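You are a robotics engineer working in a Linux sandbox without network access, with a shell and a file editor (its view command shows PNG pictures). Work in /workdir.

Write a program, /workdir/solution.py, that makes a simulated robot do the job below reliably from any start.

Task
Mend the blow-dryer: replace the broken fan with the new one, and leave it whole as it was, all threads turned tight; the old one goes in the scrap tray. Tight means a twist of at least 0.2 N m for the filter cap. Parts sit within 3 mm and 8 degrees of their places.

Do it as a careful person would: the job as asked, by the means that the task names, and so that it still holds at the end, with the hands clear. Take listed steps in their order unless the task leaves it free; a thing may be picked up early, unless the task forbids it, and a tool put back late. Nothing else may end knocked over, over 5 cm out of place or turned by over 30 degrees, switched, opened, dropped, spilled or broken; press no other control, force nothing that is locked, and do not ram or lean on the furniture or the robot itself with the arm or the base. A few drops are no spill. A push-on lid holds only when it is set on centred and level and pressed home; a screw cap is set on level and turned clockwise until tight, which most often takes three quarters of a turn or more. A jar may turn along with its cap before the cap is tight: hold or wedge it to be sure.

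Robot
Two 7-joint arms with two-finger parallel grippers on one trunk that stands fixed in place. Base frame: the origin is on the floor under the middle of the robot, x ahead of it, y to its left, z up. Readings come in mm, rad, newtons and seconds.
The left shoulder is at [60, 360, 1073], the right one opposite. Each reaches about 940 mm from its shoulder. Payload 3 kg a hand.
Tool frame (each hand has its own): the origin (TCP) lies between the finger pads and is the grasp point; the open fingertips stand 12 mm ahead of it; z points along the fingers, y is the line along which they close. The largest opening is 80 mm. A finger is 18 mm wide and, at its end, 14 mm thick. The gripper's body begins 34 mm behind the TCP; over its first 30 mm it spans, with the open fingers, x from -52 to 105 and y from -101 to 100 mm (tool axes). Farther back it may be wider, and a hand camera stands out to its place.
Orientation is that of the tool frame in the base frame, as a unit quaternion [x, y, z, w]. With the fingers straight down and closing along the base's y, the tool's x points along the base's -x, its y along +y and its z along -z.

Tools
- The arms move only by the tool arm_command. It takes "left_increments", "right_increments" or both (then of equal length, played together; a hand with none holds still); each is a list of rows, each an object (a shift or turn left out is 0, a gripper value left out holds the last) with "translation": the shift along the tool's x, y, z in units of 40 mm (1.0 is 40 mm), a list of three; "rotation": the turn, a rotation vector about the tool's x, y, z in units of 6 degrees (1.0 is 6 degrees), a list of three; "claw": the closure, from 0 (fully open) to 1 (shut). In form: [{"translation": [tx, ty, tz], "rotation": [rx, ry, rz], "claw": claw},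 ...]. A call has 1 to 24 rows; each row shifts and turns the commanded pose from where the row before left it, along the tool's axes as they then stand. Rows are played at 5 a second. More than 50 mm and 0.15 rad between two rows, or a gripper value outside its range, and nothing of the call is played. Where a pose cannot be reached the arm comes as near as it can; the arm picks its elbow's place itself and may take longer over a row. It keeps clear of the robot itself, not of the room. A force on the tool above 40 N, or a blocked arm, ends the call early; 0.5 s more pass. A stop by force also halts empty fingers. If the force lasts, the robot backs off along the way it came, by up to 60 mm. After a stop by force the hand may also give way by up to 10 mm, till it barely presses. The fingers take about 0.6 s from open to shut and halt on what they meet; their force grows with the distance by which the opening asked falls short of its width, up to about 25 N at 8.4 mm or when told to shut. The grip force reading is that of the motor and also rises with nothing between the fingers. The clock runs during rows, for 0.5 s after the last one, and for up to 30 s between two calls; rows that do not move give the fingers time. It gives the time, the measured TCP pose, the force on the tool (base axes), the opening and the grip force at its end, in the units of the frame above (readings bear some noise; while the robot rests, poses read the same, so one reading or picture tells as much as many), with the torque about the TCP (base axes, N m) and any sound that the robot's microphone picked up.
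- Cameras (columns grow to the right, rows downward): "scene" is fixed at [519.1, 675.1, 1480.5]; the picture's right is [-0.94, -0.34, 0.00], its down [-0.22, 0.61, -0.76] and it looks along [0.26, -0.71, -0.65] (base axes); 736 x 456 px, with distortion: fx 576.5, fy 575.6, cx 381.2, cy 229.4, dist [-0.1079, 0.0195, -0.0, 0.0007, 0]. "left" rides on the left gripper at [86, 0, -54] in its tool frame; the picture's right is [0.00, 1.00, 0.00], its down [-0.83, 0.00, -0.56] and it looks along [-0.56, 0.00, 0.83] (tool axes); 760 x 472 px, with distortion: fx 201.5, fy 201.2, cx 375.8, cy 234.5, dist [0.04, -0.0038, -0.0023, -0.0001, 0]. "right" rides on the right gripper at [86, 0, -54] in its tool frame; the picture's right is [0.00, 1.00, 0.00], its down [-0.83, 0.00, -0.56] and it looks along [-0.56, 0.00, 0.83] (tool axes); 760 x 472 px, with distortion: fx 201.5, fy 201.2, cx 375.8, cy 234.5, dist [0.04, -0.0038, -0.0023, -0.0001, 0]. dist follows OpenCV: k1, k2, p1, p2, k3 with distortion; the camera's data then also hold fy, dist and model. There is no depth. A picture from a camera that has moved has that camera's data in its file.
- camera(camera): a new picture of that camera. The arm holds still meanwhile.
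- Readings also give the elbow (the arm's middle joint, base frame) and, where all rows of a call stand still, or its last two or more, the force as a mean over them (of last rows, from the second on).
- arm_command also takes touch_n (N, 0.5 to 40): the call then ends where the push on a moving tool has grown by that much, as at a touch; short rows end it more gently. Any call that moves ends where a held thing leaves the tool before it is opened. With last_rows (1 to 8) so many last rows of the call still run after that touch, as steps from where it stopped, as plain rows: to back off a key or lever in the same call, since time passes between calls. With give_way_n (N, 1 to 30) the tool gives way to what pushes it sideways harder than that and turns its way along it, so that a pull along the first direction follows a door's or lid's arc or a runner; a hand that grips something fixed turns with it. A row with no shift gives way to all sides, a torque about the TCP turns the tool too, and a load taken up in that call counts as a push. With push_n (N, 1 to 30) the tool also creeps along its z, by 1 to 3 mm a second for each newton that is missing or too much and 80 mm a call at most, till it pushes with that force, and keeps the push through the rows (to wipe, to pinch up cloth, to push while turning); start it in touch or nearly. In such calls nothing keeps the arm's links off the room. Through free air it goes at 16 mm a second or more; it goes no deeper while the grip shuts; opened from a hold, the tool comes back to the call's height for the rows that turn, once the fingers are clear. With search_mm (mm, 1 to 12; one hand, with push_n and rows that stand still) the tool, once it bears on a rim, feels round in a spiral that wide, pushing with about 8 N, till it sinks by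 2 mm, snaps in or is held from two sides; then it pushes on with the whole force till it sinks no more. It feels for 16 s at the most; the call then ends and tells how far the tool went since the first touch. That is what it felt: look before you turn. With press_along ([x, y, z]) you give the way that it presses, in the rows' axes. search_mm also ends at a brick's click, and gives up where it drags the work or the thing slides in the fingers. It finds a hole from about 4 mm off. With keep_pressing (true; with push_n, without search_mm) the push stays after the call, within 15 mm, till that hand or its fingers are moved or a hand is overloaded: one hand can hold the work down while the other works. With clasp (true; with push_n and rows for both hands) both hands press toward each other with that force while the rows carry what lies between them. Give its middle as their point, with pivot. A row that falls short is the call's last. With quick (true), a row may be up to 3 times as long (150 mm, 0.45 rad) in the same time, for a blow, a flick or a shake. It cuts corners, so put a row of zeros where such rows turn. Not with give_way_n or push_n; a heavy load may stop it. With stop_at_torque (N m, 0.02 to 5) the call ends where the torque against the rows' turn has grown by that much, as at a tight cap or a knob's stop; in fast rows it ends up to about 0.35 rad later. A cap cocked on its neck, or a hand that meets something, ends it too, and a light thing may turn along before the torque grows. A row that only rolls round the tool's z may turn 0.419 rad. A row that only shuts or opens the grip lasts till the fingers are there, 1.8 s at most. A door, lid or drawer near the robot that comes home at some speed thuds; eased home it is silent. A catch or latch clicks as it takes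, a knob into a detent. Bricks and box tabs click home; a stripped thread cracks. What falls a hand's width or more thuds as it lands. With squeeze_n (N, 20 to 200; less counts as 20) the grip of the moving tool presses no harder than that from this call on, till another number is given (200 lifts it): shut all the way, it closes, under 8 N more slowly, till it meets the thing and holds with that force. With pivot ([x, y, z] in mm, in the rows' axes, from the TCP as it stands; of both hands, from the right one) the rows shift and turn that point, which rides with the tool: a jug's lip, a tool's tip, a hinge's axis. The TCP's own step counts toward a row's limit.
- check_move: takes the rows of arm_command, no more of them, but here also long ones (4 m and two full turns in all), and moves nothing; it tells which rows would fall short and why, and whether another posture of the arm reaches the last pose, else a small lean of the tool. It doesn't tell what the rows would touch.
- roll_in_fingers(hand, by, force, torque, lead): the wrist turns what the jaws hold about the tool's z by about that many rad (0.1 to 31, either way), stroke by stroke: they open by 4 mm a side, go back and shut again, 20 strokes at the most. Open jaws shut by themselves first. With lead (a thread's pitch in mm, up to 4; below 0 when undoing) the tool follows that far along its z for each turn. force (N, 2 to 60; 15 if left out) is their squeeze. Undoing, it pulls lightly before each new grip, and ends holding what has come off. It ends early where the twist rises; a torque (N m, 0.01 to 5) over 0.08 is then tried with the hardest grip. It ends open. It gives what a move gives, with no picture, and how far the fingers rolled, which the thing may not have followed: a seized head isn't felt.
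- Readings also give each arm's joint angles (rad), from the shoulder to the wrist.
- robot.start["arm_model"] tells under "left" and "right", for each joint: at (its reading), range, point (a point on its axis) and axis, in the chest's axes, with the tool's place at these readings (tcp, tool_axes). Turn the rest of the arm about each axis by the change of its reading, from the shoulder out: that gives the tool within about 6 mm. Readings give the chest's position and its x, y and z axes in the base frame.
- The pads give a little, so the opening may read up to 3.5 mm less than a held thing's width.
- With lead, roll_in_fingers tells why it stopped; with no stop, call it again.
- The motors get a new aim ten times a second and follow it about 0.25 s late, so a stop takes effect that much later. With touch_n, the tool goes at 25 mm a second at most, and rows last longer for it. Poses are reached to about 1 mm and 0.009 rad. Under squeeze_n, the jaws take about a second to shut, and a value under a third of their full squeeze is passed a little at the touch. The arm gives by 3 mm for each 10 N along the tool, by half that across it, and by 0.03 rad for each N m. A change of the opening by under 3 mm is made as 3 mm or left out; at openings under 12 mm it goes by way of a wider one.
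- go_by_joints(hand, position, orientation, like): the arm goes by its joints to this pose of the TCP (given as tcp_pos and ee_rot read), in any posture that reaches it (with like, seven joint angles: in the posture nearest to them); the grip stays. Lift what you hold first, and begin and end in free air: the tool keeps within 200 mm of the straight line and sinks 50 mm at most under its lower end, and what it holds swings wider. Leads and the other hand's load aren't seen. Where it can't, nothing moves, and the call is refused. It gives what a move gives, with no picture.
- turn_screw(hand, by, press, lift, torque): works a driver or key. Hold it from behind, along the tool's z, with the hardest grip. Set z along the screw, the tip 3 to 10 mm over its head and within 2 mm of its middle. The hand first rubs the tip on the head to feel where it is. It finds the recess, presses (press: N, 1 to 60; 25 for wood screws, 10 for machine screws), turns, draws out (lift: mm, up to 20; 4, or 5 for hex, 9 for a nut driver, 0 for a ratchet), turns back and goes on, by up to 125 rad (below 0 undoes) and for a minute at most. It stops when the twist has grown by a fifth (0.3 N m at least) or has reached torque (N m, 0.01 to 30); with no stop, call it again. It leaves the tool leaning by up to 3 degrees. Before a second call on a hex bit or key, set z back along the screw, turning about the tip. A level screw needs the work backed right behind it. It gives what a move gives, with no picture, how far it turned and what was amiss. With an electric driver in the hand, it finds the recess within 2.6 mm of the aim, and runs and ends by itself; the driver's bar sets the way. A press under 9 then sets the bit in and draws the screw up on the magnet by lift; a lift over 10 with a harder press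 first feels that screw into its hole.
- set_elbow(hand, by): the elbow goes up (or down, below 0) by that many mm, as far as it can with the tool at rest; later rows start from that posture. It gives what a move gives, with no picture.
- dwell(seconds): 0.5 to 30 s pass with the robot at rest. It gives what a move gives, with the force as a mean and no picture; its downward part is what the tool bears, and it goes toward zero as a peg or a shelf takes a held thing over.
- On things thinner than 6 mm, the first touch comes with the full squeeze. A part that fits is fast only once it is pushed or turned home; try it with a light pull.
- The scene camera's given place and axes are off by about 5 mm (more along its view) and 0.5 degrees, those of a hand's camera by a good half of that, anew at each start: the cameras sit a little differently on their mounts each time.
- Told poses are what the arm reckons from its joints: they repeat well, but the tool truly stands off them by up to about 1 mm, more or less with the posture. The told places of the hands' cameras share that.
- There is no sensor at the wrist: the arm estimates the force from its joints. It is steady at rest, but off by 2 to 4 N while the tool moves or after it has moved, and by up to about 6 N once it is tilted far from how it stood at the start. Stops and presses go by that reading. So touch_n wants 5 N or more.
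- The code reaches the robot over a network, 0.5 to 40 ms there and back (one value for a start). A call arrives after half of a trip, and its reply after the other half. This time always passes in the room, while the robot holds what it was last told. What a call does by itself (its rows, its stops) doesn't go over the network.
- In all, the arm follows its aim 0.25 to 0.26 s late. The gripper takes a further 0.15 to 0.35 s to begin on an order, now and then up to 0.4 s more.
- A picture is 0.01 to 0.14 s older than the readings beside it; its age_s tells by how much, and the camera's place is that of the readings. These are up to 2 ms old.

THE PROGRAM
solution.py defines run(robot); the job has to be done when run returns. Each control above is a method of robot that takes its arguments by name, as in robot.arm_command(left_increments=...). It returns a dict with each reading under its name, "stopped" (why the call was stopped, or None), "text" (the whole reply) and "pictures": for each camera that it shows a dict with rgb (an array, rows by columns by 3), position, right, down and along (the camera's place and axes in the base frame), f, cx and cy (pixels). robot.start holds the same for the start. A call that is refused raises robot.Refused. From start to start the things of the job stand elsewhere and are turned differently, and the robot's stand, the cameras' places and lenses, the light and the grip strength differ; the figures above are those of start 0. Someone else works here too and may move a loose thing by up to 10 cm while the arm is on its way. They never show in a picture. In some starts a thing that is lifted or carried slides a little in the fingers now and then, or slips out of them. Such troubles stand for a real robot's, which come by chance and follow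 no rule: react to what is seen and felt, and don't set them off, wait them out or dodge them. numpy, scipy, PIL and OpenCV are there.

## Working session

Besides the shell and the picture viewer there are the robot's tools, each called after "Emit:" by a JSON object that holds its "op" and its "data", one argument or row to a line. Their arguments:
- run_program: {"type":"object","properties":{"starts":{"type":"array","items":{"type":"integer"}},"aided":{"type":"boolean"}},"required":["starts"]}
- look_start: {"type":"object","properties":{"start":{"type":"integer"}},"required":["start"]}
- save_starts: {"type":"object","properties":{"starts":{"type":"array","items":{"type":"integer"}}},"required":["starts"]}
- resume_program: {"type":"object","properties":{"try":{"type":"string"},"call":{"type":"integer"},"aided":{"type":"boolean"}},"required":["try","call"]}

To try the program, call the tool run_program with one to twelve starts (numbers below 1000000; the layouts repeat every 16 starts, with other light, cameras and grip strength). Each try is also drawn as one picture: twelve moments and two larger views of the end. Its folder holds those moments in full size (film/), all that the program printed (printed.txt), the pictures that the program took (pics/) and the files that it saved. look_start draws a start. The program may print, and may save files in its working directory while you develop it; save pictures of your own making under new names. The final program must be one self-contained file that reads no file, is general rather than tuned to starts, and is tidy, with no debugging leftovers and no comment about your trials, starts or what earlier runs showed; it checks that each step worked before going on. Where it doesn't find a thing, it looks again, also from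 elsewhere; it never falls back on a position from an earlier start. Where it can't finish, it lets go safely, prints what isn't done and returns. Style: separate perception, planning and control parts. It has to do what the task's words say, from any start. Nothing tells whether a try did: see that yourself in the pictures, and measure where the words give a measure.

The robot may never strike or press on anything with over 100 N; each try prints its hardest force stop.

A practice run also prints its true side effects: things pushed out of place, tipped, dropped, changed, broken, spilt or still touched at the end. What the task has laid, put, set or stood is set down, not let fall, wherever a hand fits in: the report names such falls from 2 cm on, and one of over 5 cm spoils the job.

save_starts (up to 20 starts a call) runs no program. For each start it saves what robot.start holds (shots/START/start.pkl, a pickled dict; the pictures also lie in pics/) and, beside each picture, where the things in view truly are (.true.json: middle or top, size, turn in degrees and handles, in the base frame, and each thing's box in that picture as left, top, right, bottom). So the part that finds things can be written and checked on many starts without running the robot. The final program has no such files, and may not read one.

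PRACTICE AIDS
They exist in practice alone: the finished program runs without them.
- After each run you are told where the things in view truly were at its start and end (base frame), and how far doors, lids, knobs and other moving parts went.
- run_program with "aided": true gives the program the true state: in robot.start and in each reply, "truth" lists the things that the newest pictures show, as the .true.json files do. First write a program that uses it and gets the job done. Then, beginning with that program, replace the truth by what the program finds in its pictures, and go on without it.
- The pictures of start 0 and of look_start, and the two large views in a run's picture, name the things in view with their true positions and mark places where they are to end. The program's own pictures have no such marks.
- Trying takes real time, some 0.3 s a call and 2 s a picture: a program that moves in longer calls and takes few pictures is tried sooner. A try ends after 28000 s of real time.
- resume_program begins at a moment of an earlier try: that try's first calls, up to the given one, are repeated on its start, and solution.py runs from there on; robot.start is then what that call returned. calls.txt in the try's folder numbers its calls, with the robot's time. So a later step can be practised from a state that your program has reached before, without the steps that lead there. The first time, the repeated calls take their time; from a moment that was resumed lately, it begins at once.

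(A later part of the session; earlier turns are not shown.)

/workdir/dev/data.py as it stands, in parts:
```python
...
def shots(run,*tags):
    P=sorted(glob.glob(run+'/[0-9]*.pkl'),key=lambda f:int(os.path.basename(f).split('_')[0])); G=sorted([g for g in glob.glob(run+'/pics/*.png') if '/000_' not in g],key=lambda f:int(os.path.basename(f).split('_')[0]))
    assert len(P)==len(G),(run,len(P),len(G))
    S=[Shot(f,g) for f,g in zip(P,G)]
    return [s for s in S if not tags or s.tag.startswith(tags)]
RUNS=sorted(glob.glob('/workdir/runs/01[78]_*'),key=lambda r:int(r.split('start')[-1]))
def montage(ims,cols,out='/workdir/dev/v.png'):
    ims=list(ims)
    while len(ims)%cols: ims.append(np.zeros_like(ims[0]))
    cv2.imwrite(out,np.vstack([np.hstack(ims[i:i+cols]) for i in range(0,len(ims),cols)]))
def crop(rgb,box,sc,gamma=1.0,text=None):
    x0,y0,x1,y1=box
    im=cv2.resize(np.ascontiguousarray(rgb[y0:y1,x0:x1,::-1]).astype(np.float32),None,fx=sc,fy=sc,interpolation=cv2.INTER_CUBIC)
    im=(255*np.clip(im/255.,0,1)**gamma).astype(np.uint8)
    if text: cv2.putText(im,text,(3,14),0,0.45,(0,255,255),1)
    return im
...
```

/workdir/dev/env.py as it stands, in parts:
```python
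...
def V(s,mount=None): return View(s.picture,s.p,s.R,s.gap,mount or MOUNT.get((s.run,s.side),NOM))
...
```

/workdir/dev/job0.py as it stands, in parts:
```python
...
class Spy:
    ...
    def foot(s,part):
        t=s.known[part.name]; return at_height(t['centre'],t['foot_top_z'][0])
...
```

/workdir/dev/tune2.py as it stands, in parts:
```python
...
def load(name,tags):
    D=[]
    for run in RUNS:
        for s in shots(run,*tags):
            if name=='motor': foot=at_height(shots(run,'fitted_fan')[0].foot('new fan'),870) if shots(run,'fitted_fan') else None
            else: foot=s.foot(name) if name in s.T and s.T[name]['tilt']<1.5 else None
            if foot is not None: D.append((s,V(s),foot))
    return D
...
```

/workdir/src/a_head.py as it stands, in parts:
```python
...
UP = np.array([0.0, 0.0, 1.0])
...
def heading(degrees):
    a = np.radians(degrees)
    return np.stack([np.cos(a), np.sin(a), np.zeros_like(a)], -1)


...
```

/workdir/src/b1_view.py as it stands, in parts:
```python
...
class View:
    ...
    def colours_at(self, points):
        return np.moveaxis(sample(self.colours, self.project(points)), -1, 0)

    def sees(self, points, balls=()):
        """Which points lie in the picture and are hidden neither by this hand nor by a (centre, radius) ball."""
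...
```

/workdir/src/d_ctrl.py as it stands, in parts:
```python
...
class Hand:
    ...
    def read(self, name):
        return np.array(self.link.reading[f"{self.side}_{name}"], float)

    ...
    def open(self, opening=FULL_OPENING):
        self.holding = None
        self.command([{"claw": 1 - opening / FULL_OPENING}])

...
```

```bash
cd /workdir; cat dev/job0.py dev/env.py dev/data.py dev/sv1.py; ls runs
```

```text
import pickle, traceback
def true_clutter(c):
    ob=[np.array([c+(117+0.68*z,y,z) for z in range(0,260,6) for y in range(-400,400,6)])]
    for o in ((62,-231),(60,-295),(-20,-295)): ob.append(c+(*o,0)+box_points((-18,-18,0),(18,18,78)))
    ob.append(c+(-25,-228,0)+box_points((-18,-18,0),(18,18,44)))
    ob.append(c+(0,290,0)+box_points((-100,-70,0),(100,70,46)))
    return np.vstack(ob)
class Spy:
    def __init__(s,robot):
        s.r=robot; s.start=robot.start; s.Refused=robot.Refused; s.known={}; s.n=0; s.last=robot.start; s.tag='start'; s.note(robot.start); s.calls=0
    def note(s,rep):
        for t in rep.get('truth') or []:
            if 'centre' in t or 'top' in t: s.known[t['name']]=t
    def __getattr__(s,name):
        def f(**kw):
            rep=getattr(s.r,name)(**kw); s.note(rep); s.calls+=1
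            if name=='camera':
                k=kw['camera']; s.n+=1
                pic={a:b for a,b in rep['pictures'][k].items() if a!='rgb'}
                pickle.dump(dict(pic=pic,side=k,call=s.calls,tag=s.tag,p=s.last.get(k+'_tcp_pos'),q=s.last.get(k+'_ee_rot'),gap=s.last.get(k+'_finger_gap'),truth=rep.get('truth')),open(f'{s.calls:03d}_{s.tag}.pkl','wb'))
            elif name=='check_move':
                if 'every row' not in rep['text']: print(s.calls,'   check:',rep['text'][:200])
            else:
                s.last=rep
                x=[l for l in rep['text'].split('\n') if not l.startswith(('left','right','chest','time')) and 'changed by as much' not in l]
                if x: print(s.calls,'   |',x)
            return rep
        return f
    def foot(s,part):
        t=s.known[part.name]; return at_height(t['centre'],t['foot_top_z'][0])
    def rel(s,hand):
        t=s.known[hand.holding.name]
        return f"inhand {(np.array(t['centre'])-hand.point).round(1)} tilt {t['tilt']} gap {hand.gap}"

class Job:
    def __init__(s,robot):
        s.spy=robot; s.link=Link(robot); s.hands={k:Hand(s.link,k) for k in SHOULDER}
    def look(s,hand,tag):
        s.spy.tag=tag; v=hand.look()
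        if hand.holding: print(s.spy.calls,tag,s.spy.rel(hand))
        return v
    def say(s,*a): print(s.spy.calls,*a)
    def rest(s,hand):
        goal=Pose(np.array([480,380 if hand.side=='left' else -380,1050.]))
        hand.move(*hand.path_over(goal,s.high))
    def first(s,hand,poses,height):
        for pose in poses[:12]:
            if hand.can_follow(*hand.path_over(pose,height),pose): return pose
        raise Trouble('no pose')
    def survey(s):
        s.high=1000
        for hand in s.hands.values():
            sign=1 if hand.side=='left' else -1
            hand.move(Pose(np.array([600,200*sign,1070.])))
        for hand in s.hands.values(): s.look(hand,'wide')
        c=s.spy.foot(CAP)*[1,1,0]+740*UP
        s.high=c[2]+220
        for side,spots in (('right',((-110,-60),(-20,-170))),('left',((-110,60),(-110,190),(-10,200)))):
            hand=s.hands[side]
            if side=='right': s.rest(s.hands['left'])
            for o in spots:
                hand.move(within_reach(side,Pose(c+(*o,250)))); s.look(hand,'survey')
            if side=='right': s.rest(hand)
        t=s.spy.known['scrap tray']
        s.scene=Scene(c,65.,at_height(t.get('top') or t['centre'],740),t['yaw'],true_clutter(c),c+lattice(np.arange(-145,80,10),np.arange(-140,171,10),[0]))
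        s.scene.lying[NEW_FAN]=s.spy.foot(NEW_FAN)
        s.hand=s.hands[working_side(s.scene)]
        if s.hand.side=='right': s.rest(s.hands['left'])
    def inspect(s,part,tag,above=45):
        hand=s.hand; top=s.scene.seat(part)+part.height*UP
        for yaw in ((-70,0) if hand.side=='left' else (70,0)):
            pose=within_reach(hand.side,Pose(top+above*UP,yaw),2); hand.move(*hand.path_over(pose,top[2]+above),pose); s.look(hand,tag)
    def take_off(s,part):
        hand=s.hand; hand.open()
        s.inspect(part,'seated_'+part.name.split()[1],35)
        if part==CAP: s.scene.axis=at_height(s.spy.foot(CAP),740)
        grip=Pose(s.scene.seat(part)+grip_height(part)*UP)
        hand.settle(grip.shifted(35*UP))
        if hand.lower(grip): raise Trouble('touched')
        if not hand.grip(part): raise Trouble(f'no grip {hand.gap}')
        s.look(hand,'gripped_'+part.name.split()[1])
        if part==CAP:
            for _ in range(3):
                rep=hand.roll(-16,0.8)
                if 'come off' in (rep['stopped'] or ''): break
            else: raise Trouble('cap not off')
            s.say('cap off',hand.pose,hand.gap)
        hand.move(hand.pose.lifted_to(s.high-5),step=10)
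        s.look(hand,'lifted_'+part.name.split()[1])
        s.scene.fitted.remove(part)
        pose=s.first(hand,parking_places(s.scene,hand.side,part),s.high)
        hand.move(*hand.path_over(pose,s.high-5),pose.shifted(25*UP))
        s.look(hand,'carried_'+part.name.split()[1])
        touched=hand.lower(pose.shifted(-12*UP),step=4); s.say('park',touched,(hand.point-pose.point).round(1))
        hand.open(approach_opening(part)); hand.move(pose.shifted(55*UP)); s.look(hand,'parked_'+part.name.split()[1])
        s.scene.lying[part]=at_height(pose.point,740)
    def remove_fan(s):
        sc=s.scene; L,R=s.hands['left'],s.hands['right']
        s.inspect(OLD_FAN,'seated_old',30)
        if s.hand is R: s.rest(R)
        hold=s.first(L,holds_on_handle(sc,'left'),s.high)
        L.move(*L.path_over(hold,s.high)); L.open(0); L.move(hold.shifted(15*UP))
        touched=L.lower(hold.shifted(-10*UP),step=3,force=6); s.say('hold',touched,(L.point-hold.point).round(1),L.read('wrist_force'))
        L.shift(-5*UP,step=2); s.say('   ',L.read('wrist_force'))
        pull=s.first(R,pulls(sc,'right',sc.seat(OLD_FAN),hold),s.high); s.say(pull)
        R.open(approach_opening(OLD_FAN)); R.move(*R.path_over(pull,s.high),pull.shifted(28*UP)); s.look(R,'pull')
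        if R.lower(pull): raise Trouble('touched')
        if not R.grip(OLD_FAN): raise Trouble(f'no grip {R.gap}')
        s.look(R,'gripped_old')
        R.shift(32*UP,step=3); s.say('pulled',(R.point-pull.point).round(1),R.read('wrist_force'),L.read('wrist_force')); s.look(R,'lifted_old')
        sc.fitted.remove(OLD_FAN)
        R.move(within_reach('right',R.pose.shifted(15*UP+25*unit(at_height(-R.axes[:,2],0))),2))
        L.move(hold.shifted(30*UP-20*hold.axes[:,2])); s.rest(L); L.open()
        place=s.first(R,tray_places(sc,'right',pull.lean),s.high-15); s.say(place)
        R.move(*R.path_over(place,s.high-15)); s.look(R,'tray_high')
        t=s.spy.known['scrap tray']; tray=at_height(t.get('top') or t['centre'],740)
        if np.linalg.norm(tray-sc.tray)>4:
            s.say('TRAY MOVED',tray-sc.tray); sc.tray,sc.tray_yaw=tray,t['yaw']; place=s.first(R,tray_places(sc,'right',pull.lean),s.high-15); R.move(*R.path_over(place,s.high-15))
        R.move(place.shifted(85*UP)); s.look(R,'tray_low')
        touched=R.lower(place.shifted(-8*UP)); s.say('tray',touched,(R.point-place.point).round(1))
        R.open(23); R.move(place.shifted(90*UP)); s.look(R,'tray_done')
        if s.hand is L: s.rest(R)
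        else: R.open()
    def fetch(s,part):
        sc=s.scene; hand=s.hand; name=part.name.split()[1]
        for _ in range(4):
            pose=s.first(hand,grasps(sc,hand.side,part,sc.lying[part]),s.high)
            hand.move(*hand.path_over(pose,s.high-10)); s.look(hand,'fetch_high_'+name)
            if np.linalg.norm(s.spy.foot(part)-sc.lying[part])<8:
                hand.move(pose.shifted(45*UP)); s.look(hand,'fetch_low_'+name)
            moved=s.spy.foot(part)-sc.lying[part]; sc.lying[part]=s.spy.foot(part)
            if np.linalg.norm(moved)<8: break
            s.say('MOVED',part.name,moved)
        pose=pose.shifted(moved*[1,1,0]); s.say('fetch',part.name,pose)
        hand.open(approach_opening(part)); hand.settle(pose.shifted(25*UP))
        if hand.lower(pose): raise Trouble(f'touched {hand.point-pose.point}')
        if not hand.grip(part): s.look(hand,'missed'); raise Trouble(f'no grip {hand.gap} {s.spy.foot(part)-sc.lying[part]}')
        s.look(hand,'picked_'+name); del sc.lying[part]
        hand.move(pose.shifted(40*UP),step=15); s.look(hand,'raised_'+name)
        return pose
    def put_on(s,part):
        sc=s.scene; hand=s.hand; name=part.name.split()[1]
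        pick=s.fetch(part)
        goal=Pose(sc.seat(part)+grip_height(part,pick.lean)*UP,pick.yaw,pick.lean)
        entry={NEW_FAN:15,BASKET:31,CAP:45}[part]
        hand.move(*hand.path_over(goal,goal.point[2]+entry+15)); s.look(hand,'over_'+name)
        off=(sc.axis+[0.4,0.3,0]-s.spy.foot(part))*[1,1,0]
        goal=Pose(at_height(hand.point+off,goal.point[2]),goal.yaw,goal.lean)
        seated={NEW_FAN:4,BASKET:4,CAP:9}[part]
        for o in [(0,0)]+[1.5*heading(a)[:2] for a in range(0,360,60)]:
            g=goal.shifted(np.r_[o,0])
            hand.settle(g.shifted((entry+3)*UP))
            touched=hand.lower(g.shifted(-8*UP),step=3); dz=hand.point[2]-goal.point[2]
            s.say('insert',name,np.round(o,1),touched,round(dz,1))
            if dz<seated: break
            hand.move(hand.pose.lifted_to(goal.point[2]+entry+3),step=6)
        else: raise Trouble('not in')
        s.look(hand,'inserted_'+name)
        if part==NEW_FAN:
            for _ in range(9):
                hand.shift(-2*UP); s.say('   press',hand.lift_force,(hand.point[2]-goal.point[2]).round(1))
                if 'snap' in s.link.reading['text'] or hand.lift_force>27: break
            hand.shift(hand.lift_force/2.2*UP); s.say('   ',hand.lift_force)
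        if part==CAP:
            hand.holding=None
            for _ in range(3):
                rep=hand.roll(16,0.5)
                if 'twist' in (rep['stopped'] or ''): break
            s.say('tight',hand.pose)
        hand.open(approach_opening(part)); hand.move(hand.pose.shifted(45*UP),step=15); s.look(hand,'fitted_'+name); s.say(s.spy.known[part.name])
        sc.fitted.append(part)
    def run(s):
        s.survey(); s.take_off(CAP); s.take_off(BASKET); s.remove_fan()
        s.hand.open(); s.inspect(NEW_FAN,'shaft',12)
        for part in (NEW_FAN,BASKET,CAP): s.put_on(part)
        s.rest(s.hand); print('DONE')
def run(robot):
    job=Job(Spy(robot))
    try: job.run()
    except Trouble as e:
        print('TROUBLE',e)
        for h in job.hands.values():
            print(h.side,h.pose,h.gap)
            if h.holding:
                part=h.holding; h.holding=None; job.link.call('dwell',seconds=2); job.look(h,'lost'); h.move(h.pose.lifted_to(1000)); job.look(h,'lost'); job.spy.camera(camera='scene'); print(job.spy.known[part.name])
import sys,glob,time,pickle; sys.path.insert(0,'/workdir/dev')
from data import *
for _f in sorted(glob.glob('/workdir/src/[abc]*.py')): exec(compile(open(_f).read(),_f,'exec'))
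np.set_printoptions(suppress=True,linewidth=200,precision=2)
NOM=Mount(np.array([86.3,0,-54.]),Rot.from_matrix([[0,1,0],[-.8271,0,-.562],[-.562,0,.8271]]).as_matrix(),np.ones(3))
def V(s,mount=None): return View(s.picture,s.p,s.R,s.gap,mount or MOUNT.get((s.run,s.side),NOM))
try: MOUNT={k:Mount(*m) for k,m in pickle.load(open('/workdir/dev/mounts.pkl','rb')).items()}
except Exception: MOUNT={}

def SC(run):
    d=pickle.load(open('/workdir/dev/scenes.pkl','rb'))[run]; return Scene(**(d|{'backdrop':Plane(*d['backdrop'])}))
import glob,pickle,os,cv2,numpy as np
from scipy.spatial.transform import Rotation as Rot
class Shot:
    def __init__(s,f,png):
        d=pickle.load(open(f,'rb')); s.__dict__.update(d); s.png=png; s.run=os.path.dirname(f); s.name=os.path.basename(s.run)+'/'+os.path.basename(f)[:-4]
        s.T={t['name']:t for t in (d['truth'] or []) if 'centre' in t}
        s.tray=next((t for t in (d['truth'] or []) if t['name']=='scrap tray' and 'top' in t),None)
        if s.q is not None: s.R=Rot.from_quat(s.q).as_matrix(); s.p=np.array(s.p)
    @property
    def rgb(s): return cv2.imread(s.png)[:,:,::-1]
    @property
    def picture(s): return dict(s.pic,rgb=s.rgb)
    def foot(s,name):
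        t=s.T[name]; return np.array([*t['centre'][:2],t['foot_top_z'][0]])
def shots(run,*tags):
    P=sorted(glob.glob(run+'/[0-9]*.pkl'),key=lambda f:int(os.path.basename(f).split('_')[0])); G=sorted([g for g in glob.glob(run+'/pics/*.png') if '/000_' not in g],key=lambda f:int(os.path.basename(f).split('_')[0]))
    assert len(P)==len(G),(run,len(P),len(G))
    S=[Shot(f,g) for f,g in zip(P,G)]
    return [s for s in S if not tags or s.tag.startswith(tags)]
RUNS=sorted(glob.glob('/workdir/runs/01[78]_*'),key=lambda r:int(r.split('start')[-1]))
def montage(ims,cols,out='/workdir/dev/v.png'):
    ims=list(ims)
    while len(ims)%cols: ims.append(np.zeros_like(ims[0]))
    cv2.imwrite(out,np.vstack([np.hstack(ims[i:i+cols]) for i in range(0,len(ims),cols)]))
def crop(rgb,box,sc,gamma=1.0,text=None):
    x0,y0,x1,y1=box
    im=cv2.resize(np.ascontiguousarray(rgb[y0:y1,x0:x1,::-1]).astype(np.float32),None,fx=sc,fy=sc,interpolation=cv2.INTER_CUBIC)
    im=(255*np.clip(im/255.,0,1)**gamma).astype(np.uint8)
    if text: cv2.putText(im,text,(3,14),0,0.45,(0,255,255),1)
    return im
def dots(im,uv,box,sc,col=(0,255,0),r=0):
    for p in (np.reshape(uv,(-1,2))-box[:2]+0.5)*sc-0.5:
        if np.isfinite(p).all() and np.abs(p).max()<1e4: cv2.circle(im,(int(round(p[0])),int(round(p[1]))),r,col,-1)
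    return im
exec(open('/workdir/dev/env.py').read())
ims=[]; OUT={}
for run in RUNS:
    c=at_height(shots(run,'seated_cap')[0].foot('filter cap'),740); T=[time.time()]
    W=[V(s) for s in shots(run,'wide')]; A=W+[V(s) for s in shots(run,'survey')]
    axis=find_dryer(W); T.append(time.time())
    a2=fit_shape(A,CAP_EDGES,axis+CAP.seat*UP,(5,5,5))[0]-CAP.seat*UP
    h=find_handle(A,a2); sc=Scene(a2,h); T.append(time.time())
    sc.tray,sc.tray_yaw=find_tray(A,sc); T.append(time.time())
    sc.backdrop=find_backdrop(A,sc); T.append(time.time())
    sc.mat,sc.bare_spots=find_mat(A,sc); T.append(time.time())
    sc.clutter,sc.low_clutter=find_clutter(A,sc); T.append(time.time())
    t=next(s.tray for s in shots(run,'wide','survey') if s.tray); n=sc.backdrop.normal
    cl=sc.clutter[sc.backdrop.distance(sc.clutter)>1]-c; print([cl[np.linalg.norm(cl[:,:2]-o,axis=1)<25,2].max(initial=0).round() for o in ((62,-231),(60,-295),(-20,-295),(-25,-228),(60,250))],cl[:,2].max().round())
    if 1: print(run[-7:],'axis',axis-c,a2-c,'h',h,'tray',(sc.tray-t['top'])[:2],sc.tray_yaw,t['yaw'],'back %.1f %.2f %.3f'%((sc.backdrop.point-c)[0],-n[2]/n[0],-n[1]/n[0]),'mat',(sc.mat-c[:2]).min(0).round(),(sc.mat-c[:2]).max(0).round(),len(sc.bare_spots),np.diff(T).round(1))
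    OUT[run]=sc.__dict__|{'backdrop':(sc.backdrop.point,sc.backdrop.normal)}
    xs=np.arange(160,-230,-2.); ys=np.arange(380,-380,-2.)
    P=(c+lattice(xs,ys,[0])).reshape(len(xs),len(ys),3)
    st=[np.where(v.sees(P,dryer_balls(sc))[...,None],sample(v.rgb,v.project(P))/v.brightness*110,np.nan) for v in A]
    im=crop(np.clip(np.nan_to_num(np.nanmedian(st,0)),0,255),(0,0,len(ys),len(xs)),1.4,0.85,run[-7:])
    px=lambda Q:np.c_[(380-(Q[:,1]-c[1]))/2,(160-(Q[:,0]-c[0]))/2]
    dots(im,px(sc.bare_spots),np.zeros(4),1.4,(0,255,0),1)
    cl=sc.clutter[sc.backdrop.distance(sc.clutter)>5]; cl=cl[np.argsort(cl[:,2])]
    for z in np.unique(cl[:,2]): dots(im,px(cl[cl[:,2]==z]),np.zeros(4),1.4,[int(k) for k in cv2.applyColorMap(np.uint8([[np.clip((z-738)*2,0,255)]]),cv2.COLORMAP_JET)[0,0]],2)
    cv2.polylines(im,[(px(sc.mat)*1.4).astype(np.int32)],True,(255,0,255)); ims.append(im)
montage(ims[:12],3); pickle.dump(OUT,open('/workdir/dev/scenes.pkl','wb'))
002_start1
003_start0
004_start0
005_start0
006_start0
007_start0
008_start0
009_start0
010_start0
011_start0
012_start0
013_start0
014_start0
015_start0
016_start0
017_start1
018_start10
018_start11
018_start12
018_start13
018_start2
018_start3
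018_start4
018_start5
018_start6
018_start7
018_start8
018_start9
019_start2
```

View /workdir/start0/pics/000_scene.png

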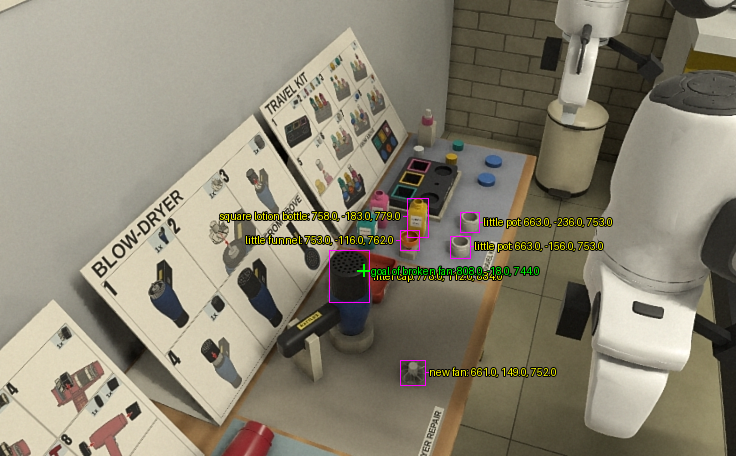

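```bash
cd /workdir; cat runs/018_start4/printed.txt | cut -c1-260; cat dev/pf2.py; cat dev/pf3.py
```

```text
26 gripped_cap inhand [  0.3   0.3 -10.4] tilt 0 gap 58.5
27    | ['fingers rolled: -13.439', 'strokes: 5', 'stopped: it has come off its thread and is still held']
27 cap off Pose(point=array([728.7, -36.4, 906.9]), yaw=np.float64(230.41514857822912), lean=np.float64(0.195173714594202)) 58.7
29 lifted_cap inhand [ -0.4  -0.9 -11.5] tilt 1 gap 58.5
33 carried_cap inhand [  0.4   0.1 -11.2] tilt 0 gap 58.5
34 park True [0.8 0.5 0.8]
49 gripped_basket inhand [ 1.2  0.3 -8.7] tilt 0 gap 45.2
51 lifted_basket inhand [ 0.   0.  -8.3] tilt 1 gap 45.2
54 carried_basket inhand [-0.1 -0.6 -7.5] tilt 1 gap 45.2
55 park True [ 0.3  0.1 -0.9]
68 hold True [0.9 0.1 0.9] [-0.3 -0.3  1.3]
69     [-2.1  0.   9.6]
70 Pose(point=array([728.        , -38.        , 898.42048132]), yaw=70, lean=15)
76 gripped_old inhand [  0.9   1.2 -16.6] tilt 0 gap 12.6
77    | ['heard: pop']
77 pulled [-0.1  0.2 32.5] [ 0.  -1.4 -2.5] [ 0.  -1.1  9.1]
78 lifted_old inhand [  0.1   0.8 -15.9] tilt 0 gap 12.4
83 Pose(point=array([ 758.        , -168.        ,  773.79693352]), yaw=-40, lean=8)
85 tray_high inhand [ -0.3   0.5 -16.1] tilt 7 gap 12.4
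87 tray_low inhand [ -0.2   0.8 -16.1] tilt 7 gap 12.8
88 tray True [ 0.2 -0.5  0.4]
102 fetch new fan Pose(point=array([594. ,  69. , 765.5]), yaw=0, lean=0)
110 picked_fan inhand [  0.2  -0.1 -13.2] tilt 0 gap 12.9
112 raised_fan inhand [ -0.4   0.3 -13.7] tilt 1 gap 12.9
114 over_fan inhand [ -0.6   0.  -13.6] tilt 0 gap 12.9
120 insert fan [0 0] True 1.3
121 inserted_fan inhand [  0.5  -0.4 -13.8] tilt 0 gap 12.9
122    press 4.4 1.2
123    press 7.1 1.1
124    press 9.2 1.1
125    press 12.0 1.0
126    press 15.3 0.9
127    press 18.1 0.8
128    | ['heard: snap']
128    press 19.8 0.3
129     5.1
132 {'name': 'new fan', 'centre': [729.0, -37.0, 883.0], 'size': [39.0, 39.0, 24.0], 'yaw': -91.0, 'tilt': 0, 'foot_top_z': [871.0, 895.0]}
137 fetch lint basket Pose(point=array([684. , 102. , 768.5]), yaw=-15, lean=0)
TROUBLE touched [-0.9  0.2  4.9]
left Pose(point=array([ 482.3,  380.9, 1051.2]), yaw=np.float64(-0.2289529452497617), lean=np.float64(-0.2289534068143998)) 80.1
right Pose(point=array([683.1, 102.2, 773.4]), yaw=np.float64(-15.06056629208275), lean=np.float64(-0.030046117092909243)) 66.0
exec(open('/workdir/dev/env.py').read())
for run in RUNS:
    sc=SC(run); sc.fitted=[]; out=[]
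    for s in shots(run,'tray_high','tray_low'):
        r=find_tray([V(s)],sc); t=s.tray
        out.append(((r[0]-t['top'])[:2].round(1),r[1]) if r and t else None)
    print(run[-7:],'tray',out)
for part,tags in ((NEW_FAN,('fetch_high_fan','fetch_low_fan')),(BASKET,('fetch_high_basket','fetch_low_basket','parked_basket')),(CAP,('fetch_high_cap','fetch_low_cap'))):
  for tag in tags:
    rows=[]
    for run in RUNS:
        sc=SC(run); sc.fitted=[]
        for s in shots(run,tag):
            tr=s.foot(part.name); C=candidates([V(s)],sc,part,tr,120)
            good=[q for f,q in C if np.linalg.norm((f-tr)[:2])<5]; bad=[q for f,q in C if np.linalg.norm((f-tr)[:2])>=5]
            rows.append((max(good,default=0),max(bad,default=0)))
    print(tag,'true',np.array(rows)[:,0],'\n     false',np.array(rows)[:,1])
exec(open('/workdir/dev/env.py').read())
def ev(part,tags,verbose=False):
  for tag in tags:
    rows=[]
    for run in RUNS:
        sc=SC(run); sc.fitted=[]
        for s in shots(run,tag):
            tr=s.foot(part.name); C=candidates([V(s)],sc,part,tr,120)
            good=[q for f,q in C if np.linalg.norm((f-tr)[:2])<5]; bad=[(q,f) for f,q in C if np.linalg.norm((f-tr)[:2])>=5]
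            rows.append((max(good,default=0),bad[0][0]))
            if verbose and bad[0][0]>0.26: print(s.name,round(bad[0][0],2),(bad[0][1]-sc.axis).round(),{k:(s.foot(k)-sc.axis).round()[:2] for k in ('new fan','filter cap','lint basket') if k in s.T and np.linalg.norm((s.foot(k)-bad[0][1])[:2])<50})
    print(tag,'true',np.array(rows)[:,0],'\n     false',np.array(rows)[:,1])
ev(NEW_FAN,('fetch_high_fan','fetch_low_fan'),True)
for W in ((-0.5,-2,0),(-0.3,-3,0),(-0.7,-3,0)):
    print(W); SHAPES['lint basket']=[("far",22.3,38,W),("near",22.0,37.5,W)]
    ev(BASKET,('fetch_high_basket','fetch_low_basket'))
```

```bash
cd /workdir; tail -8 runs/018_start10/printed.txt | cut -c1-300; echo; tail -8 runs/018_start11/printed.txt | cut -c1-300; echo; tail -12 runs/018_start3/printed.txt | cut -c1-300; cat dev/col1.py; tail -22 runs/018_start5/printed.txt | cut -c1-250; ls runs/018_start5 | tail -8; head -30 runs/018_start5/calls.txt | cut -c1-200
```

```text
26 gripped_cap inhand [ -0.2   0.  -10.7] tilt 0 gap 58.4
27    | ['fingers rolled: -13.439', 'strokes: 5', 'stopped: it has come off its thread and is still held']
27 cap off Pose(point=array([778.7, -88.8, 905.5]), yaw=np.float64(229.54347522154487), lean=np.float64(0.5041955322889106)) 58.6
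28    | ['stopped in row 5 (right hand): the held thing left the tool; the commanded pose is now the measured one']
TROUBLE the filter cap slipped out of the fingers
left Pose(point=array([ 480.1,  379.1, 1049.4]), yaw=np.float64(-0.11470611204379476), lean=np.float64(0.1147063409961238)) 80.0
right Pose(point=array([778.6, -88.8, 955.3]), yaw=np.float64(229.5415803127643), lean=np.float64(0.41618781463294574)) 42.4
{'name': 'filter cap', 'centre': [779.0, -88.0, 890.0], 'size': [59.0, 59.0, 52.0], 'yaw': 20.0, 'tilt': 0, 'foot_top_z': [864.0, 916.0]}

145 {'name': 'lint basket', 'centre': [729.0, 63.0, 883.0], 'size': [46.0, 46.0, 38.0], 'yaw': -64.0, 'tilt': 0, 'foot_top_z': [864.0, 903.0]}
150 fetch filter cap Pose(point=array([613., -78., 777.]), yaw=0, lean=0)
159 picked_cap inhand [ -0.2   0.3 -11.7] tilt 0 gap 58.3
160    | ['stopped in row 3 (left hand): the held thing left the tool; the commanded pose is now the measured one']
TROUBLE the filter cap slipped out of the fingers
left Pose(point=array([612.7, -78. , 816.9]), yaw=np.float64(0.22906822229071871), lean=np.float64(0.11436222494837468)) 48.2
{'name': 'filter cap', 'centre': [612.0, -83.0, 766.0], 'size': [59.0, 59.0, 52.0], 'yaw': -30.0, 'tilt': 0, 'foot_top_z': [740.0, 792.0]}
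right Pose(point=array([ 481. , -377.9, 1052.6]), yaw=np.float64(0.0003437774272937869), lean=np.float64(-0.11459461483512863)) 22.7

150 inserted_basket inhand [-0.8  0.4 -9.9] tilt 0 gap 44.8
153 {'name': 'lint basket', 'centre': [778.0, 13.0, 883.0], 'size': [46.0, 46.0, 38.0], 'yaw': -64.0, 'tilt': 0, 'foot_top_z': [864.0, 903.0]}
158 fetch filter cap Pose(point=array([653., -29., 777.]), yaw=0, lean=0)
166 picked_cap inhand [ -0.8  -0.1 -10.9] tilt 0 gap 58.4
168 raised_cap inhand [  0.1  -0.2 -11. ] tilt 0 gap 58.4
170 over_cap inhand [ -0.3  -0.5 -10.6] tilt 0 gap 58.4
172 insert cap [0 0] True 6.1
173 inserted_cap inhand [ -0.5  -0.1 -11.1] tilt 0 gap 58.4
174    | ['fingers rolled: 12.549', 'strokes: 6', 'stopped: the twist at the wrist rose to the torque asked for']
174 tight Pose(point=array([777.2,  12.9, 895. ]), yaw=np.float64(-135.48430035140737), lean=np.float64(-1.0406829461135352))
177 {'name': 'filter cap', 'centre': [778.0, 12.0, 884.0], 'size': [59.0, 59.0, 52.0], 'yaw': -26.0, 'tilt': 0, 'foot_top_z': [858.0, 910.0]}
DONE
exec(open('/workdir/dev/env.py').read())
def ch(c): c=c.reshape(-1,3); c=np.median(c,0); l=np.log(c+4); return np.array([l[2]-l[0], l[1]-(l[0]+l[2])/2, c.mean()])
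R={}
for run in RUNS:
    c=at_height(shots(run,'seated_cap')[0].foot('filter cap'),740)
    for s in shots(run,'wide','survey'):
        v=V(s); t=unit(at_height(v.origin-c,0))
        wb=ch(v.rgb[::4,::4]); body=ch(v.rgb[430:465,250:510])
        pts={'blue':c+33*t+np.array([80,90,100])[:,None]*UP,'cap':c+29*t+np.array([125,140,155])[:,None]*UP,'mat':c+lattice([-140,-100],[-60,0,60,100],[0]),
             'lav':c+lattice([-150,-130],[-215,-230],[0]),'teal':c+lattice([-160,-150],[215,225],[0]),'wood':c+lattice([-195,-200],[-60,0,60],[0]),'label':c+77.6*heading(65)+105*UP+lattice([-1,1],[-1,1],[0]),'leaf':c+lattice([117+.68*20],[-160,-40,60,190],[20])}
        if s.tray: pts['tray']=at_height(s.tray['top'],744)+lattice([-10,10],[-10,10],[0])
        R.setdefault('median',[]).append(np.r_[wb,wb]); R.setdefault('body',[]).append(np.r_[body,body[:2]-wb[:2],body[2]/wb[2]])
        m=ch(sample(v.rgb,v.project(pts['mat'])))
        for k,P in pts.items():
            if not v.sees(P).all(): continue
            x=ch(sample(v.rgb,v.project(P))); R.setdefault(k,[]).append(np.r_[x,x[:2]-wb[:2],x[2]/wb[2],x[:2]-m[:2],x[2]/m[2]])
for k,r in R.items():
    r=np.array(r); print(f'{k:7s}',len(r),'p5',np.percentile(r,5,axis=0),'\n           p95',np.percentile(r,95,axis=0))
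125    press 15.5 1.3
126    | ['heard: snap']
126    press 17.8 0.1
127     4.8
130 {'name': 'new fan', 'centre': [779.0, 62.0, 883.0], 'size': [39.0, 39.0, 24.0], 'yaw': -81.0, 'tilt': 0, 'foot_top_z': [871.0, 895.0]}
135 fetch lint basket Pose(point=array([703. , 192. , 768.5]), yaw=0, lean=0)
144 picked_basket inhand [-1.3  0.5 -8.5] tilt 0 gap 45.2
146 raised_basket inhand [-0.9  0.3 -7.9] tilt 0 gap 45.2
148 over_basket inhand [-1.  -0.2 -8.2] tilt 0 gap 45.2
152 insert basket [0 0] True -1.0
153 inserted_basket inhand [-0.6 -0.4 -8.5] tilt 0 gap 45.2
156 {'name': 'lint basket', 'centre': [779.0, 62.0, 883.0], 'size': [46.0, 46.0, 38.0], 'yaw': -25.0, 'tilt': 0, 'foot_top_z': [864.0, 903.0]}
161 fetch filter cap Pose(point=array([663., -18., 777.]), yaw=0, lean=0)
170 picked_cap inhand [  0.    0.1 -10.8] tilt 0 gap 58.3
172 raised_cap inhand [ -0.3  -0.4 -10.3] tilt 1 gap 58.3
174 over_cap inhand [ -0.3  -0.7 -10.6] tilt 0 gap 58.3
178 insert cap [0 0] True 6.0
179 inserted_cap inhand [  0.3   0.2 -11. ] tilt 0 gap 58.3
180    | ['fingers rolled: 12.706', 'strokes: 6', 'stopped: the twist at the wrist rose to the torque asked for']
180 tight Pose(point=array([777.3,  61.9, 896.9]), yaw=np.float64(-153.1779831982592), lean=np.float64(0.05829569014054152))
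183 {'name': 'filter cap', 'centre': [779.0, 62.0, 884.0], 'size': [59.0, 59.0, 52.0], 'yaw': -27.0, 'tilt': 0, 'foot_top_z': [858.0, 910.0]}
DONE
179_inserted_cap.pkl
183_fitted_cap.pkl
calls.txt
film
film.png
pics
printed.txt
solution.py
1 1.2 s arm_command
2 2.3 s arm_command
3 2.3 s camera
4 2.4 s camera
5 4.1 s arm_command
6 5.8 s arm_command
7 5.8 s camera
8 7.1 s arm_command
9 7.1 s camera
10 9.7 s arm_command
11 12.0 s arm_command
12 12.0 s camera
13 13.3 s arm_command
14 13.3 s camera
15 14.4 s arm_command
16 14.4 s camera
17 15.2 s arm_command
18 17.9 s arm_command
19 17.9 s camera
20 20.6 s arm_command
21 20.6 s camera
22 21.3 s arm_command
23 22.0 s arm_command
24 22.7 s arm_command
25 24.8 s arm_command
26 26.5 s arm_command
27 26.5 s camera
28 88.3 s roll_in_fingers
29 89.8 s arm_command
30 89.8 s camera
```

```bash
cd /workdir; cat dev/plan3.py; cat dev/fit1.py; python -c "
import pickle
d=pickle.load(open('shots/1/start.pkl','rb')); print(d.keys()); print(d['text'][:300])"; ls shots
```

```text
exec(open('/workdir/dev/env.py').read())
for run in (RUNS[1],RUNS[6]):
  for trim in (0,15,30):
   for side in ('left',):
    sc=SC(run); sc.fitted=[]
    fan=next(s.foot('new fan') for s in shots(run,'wide','survey') if 'new fan' in s.T); sc.lying={NEW_FAN:fan}
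    sheet=np.abs(sc.backdrop.distance(sc.clutter))<0.01; sc.clutter=sc.clutter-(~sheet)[:,None]*trim*UP
    ob=obstacles(sc,NEW_FAN).near(fan); res=[]
    for lean in range(-35,31,5):
        for yaw in range(-200,75,5):
            p=Pose(fan+grip_height(NEW_FAN,lean)*UP,yaw,lean); r=ob.room(p,33)
            if r>-3 and r!=0: res.append((round(float(r),1),yaw,lean,round(spare_reach(side,p))))
    print(run[-7:],trim,sorted(res)[::-1][:12])
exec(open('/workdir/dev/tune2.py').read().split("if __name__")[0])
rng=np.random.default_rng(0)
def ev(name,shape,tags):
    D=load(name,tags.split(',')); rows=[]
    for s,v,foot in D:
        yaw=turn('z',np.degrees(np.arctan2(-v.tool[0,1],v.tool[1,1])))
        g=foot+rng.uniform(-2,2,3)
        a,qa=fit_shape([v],SHAPES[shape],g,(5,5,5)); b,qb=fit_shape([v],SHAPES[shape],at_height(g,foot[2]),(5,5,0))
        rows.append(np.r_[(a-foot)@yaw,qa,((b-foot)@yaw)[:2],qb])
    rows=np.array(rows); print(f'{shape:14s}{tags:34s}n={len(rows)} free',rows[:,:4].mean(0),rows[:,:4].std(0),'qmin %.2f'%rows[:,3].min(),' fixed',rows[:,4:].mean(0),rows[:,4:6].std(0))
    return rows
if __name__=='__main__':
  for a in [('filter cap','filter cap','seated_cap'),('filter cap','filter cap','parked_cap,fetch_low_cap'),('filter cap','filter cap','fetch_high_cap'),('filter cap','filter cap','lifted_cap,carried_cap,raised_cap'),('filter cap','filter cap','over_cap'),
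    ('lint basket','seated basket','seated_basket'),('lint basket','lint basket','parked_basket,fetch_low_basket'),('lint basket','lint basket','fetch_high_basket'),('lint basket','lint basket','carried_basket,raised_basket'),('lint basket','lint basket','over_basket'),
    ('new fan','new fan','fetch_low_fan'),('new fan','new fan','fetch_high_fan'),('new fan','held fan','raised_fan'),('new fan','held fan','over_fan'),('new fan','new fan','fitted_fan'),('broken fan','broken fan','seated_old'),('broken fan','broken fan','pull'),('motor','motor','shaft')]: ev(*a)
dict_keys(['stopped', 'text', 'time', 'left_tcp_pos', 'left_ee_rot', 'left_wrist_force', 'left_torque', 'left_finger_gap', 'left_gripper_force', 'left_joint angles', 'left_elbow', 'right_tcp_pos', 'right_ee_rot', 'right_wrist_force', 'right_torque', 'right_finger_gap', 'right_gripper_force', 'right_joint angles', 'right_elbow', 'chest position', 'chest axes', 'pictures', 'arm_model'])
time: 0.0
left_tcp_pos: [564.2, 218.1, 1121.7]
left_ee_rot: [-0.001, 1.0, 0.0, 0.0]
left_wrist_force: [0.0, 0.0, 0.0]
left_torque: [0.0, 0.0, 0.0]
left_finger_gap: 79.9
left_gripper_force: 0.0
left_joint angles: [0.183, -0.105, 0.087, 2.058, 0.01, 1.189, 0.269]
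left_elbow: [107.0, 343.9, 1395.9]
rig
0
1
10
11
12
13
14
15
2
3
4
5
6
7
8
9
```

```bash
cd /workdir; cat > dev/col2.py <<'E'
exec(open('/workdir/dev/env.py').read())
def top(v,foot,r,h):
    P=foot+h*UP+r*heading(np.arange(0,360,20)); P=P[v.sees(P)]
    return np.median(v.colours_at(P),axis=1) if len(P)>4 else None
for name,r,h,tags in (('new fan',3.5,24,('survey','fetch_high_fan','fetch_low_fan','fitted_fan')),('broken fan',3.5,24,('seated_old','pull','tray_done')),('lint basket',10,38.5,('seated_basket','fetch_high_basket','fetch_low_basket','parked_basket','fitted_basket')),('filter cap',20,52,('seated_cap','fetch_high_cap','fetch_low_cap','parked_cap','fitted_cap'))):
    for tag in tags:
        R=[]
        for run in RUNS:
            for s in shots(run,tag):
                if name in s.T:
                    c=top(V(s),s.foot(name),r,h)
                    if c is not None: R.append(c)
        R=np.array(R); print(f'{name:12s}{tag:18s}',len(R),R.min(0),np.median(R,0),R.max(0))
E
python dev/col2.py
```

```text
new fan     survey             65 [ 0.42 -0.05 -0.01] [ 1.36 -0.01  0.  ] [1.67 0.02 0.02]
new fan     fetch_high_fan     14 [ 1.21 -0.03 -0.  ] [1.53 0.   0.  ] [1.84 0.02 0.01]
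new fan     fetch_low_fan      13 [ 1.1  -0.04 -0.01] [ 1.51 -0.01  0.  ] [2.01 0.01 0.01]
new fan     fitted_fan         12 [ 1.21 -0.05 -0.  ] [ 1.38 -0.01  0.01] [1.68 0.01 0.01]
broken fan  seated_old         24 [ 0.54 -0.56  0.09] [ 0.67 -0.52  0.11] [ 0.93 -0.47  0.12]
broken fan  pull               12 [ 0.49 -0.57  0.09] [ 0.53 -0.51  0.12] [ 0.62 -0.4   0.14]
broken fan  tray_done          12 [ 0.8  -0.53  0.1 ] [ 0.99 -0.52  0.11] [ 1.23 -0.5   0.11]
lint basket seated_basket      24 [ 0.67  0.02 -0.02] [ 0.78  0.05 -0.01] [ 1.05  0.08 -0.  ]
lint basket fetch_high_basket  12 [ 0.76  0.03 -0.02] [ 0.96  0.06 -0.01] [ 1.15  0.09 -0.01]
lint basket fetch_low_basket   12 [ 0.73  0.03 -0.02] [ 0.89  0.05 -0.01] [ 1.11  0.08 -0.01]
lint basket parked_basket      12 [ 0.81  0.03 -0.01] [ 0.95  0.05 -0.01] [ 1.2   0.07 -0.01]
lint basket fitted_basket      11 [ 0.69  0.02 -0.02] [ 0.84  0.05 -0.01] [ 0.93  0.08 -0.01]
filter cap  seated_cap         26 [ 0.12 -0.05 -0.03] [ 0.17 -0.02 -0.  ] [0.23 0.06 0.02]
filter cap  fetch_high_cap     11 [ 0.21 -0.05 -0.01] [ 0.25 -0.   -0.01] [0.3  0.03 0.  ]
filter cap  fetch_low_cap      11 [ 0.18 -0.05 -0.02] [ 0.23 -0.   -0.  ] [0.3  0.02 0.01]
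filter cap  parked_cap         12 [ 0.19 -0.05 -0.01] [ 0.23 -0.01 -0.  ] [0.27 0.02 0.01]
filter cap  fitted_cap         10 [ 0.26 -0.01 -0.01] [ 0.33  0.01 -0.  ] [ 0.45  0.04 -0.  ]
```

```bash
cd /workdir; cat > dev/x5.py <<'E'
exec(open('/workdir/dev/env.py').read())
run=RUNS[4]
S=[shots(run,t)[0] for t in ('fetch_high_fan','fetch_low_fan','fetch_high_basket','fetch_low_basket','fetch_high_cap','over_fan','over_basket','over_cap','tray_done')]
montage([cv2.resize(crop(s.rgb,(130,60,630,440),1,0.9,s.name),None,fx=1,fy=1) for s in S],3)
E
python dev/x5.py
```

```text
(no output)
```

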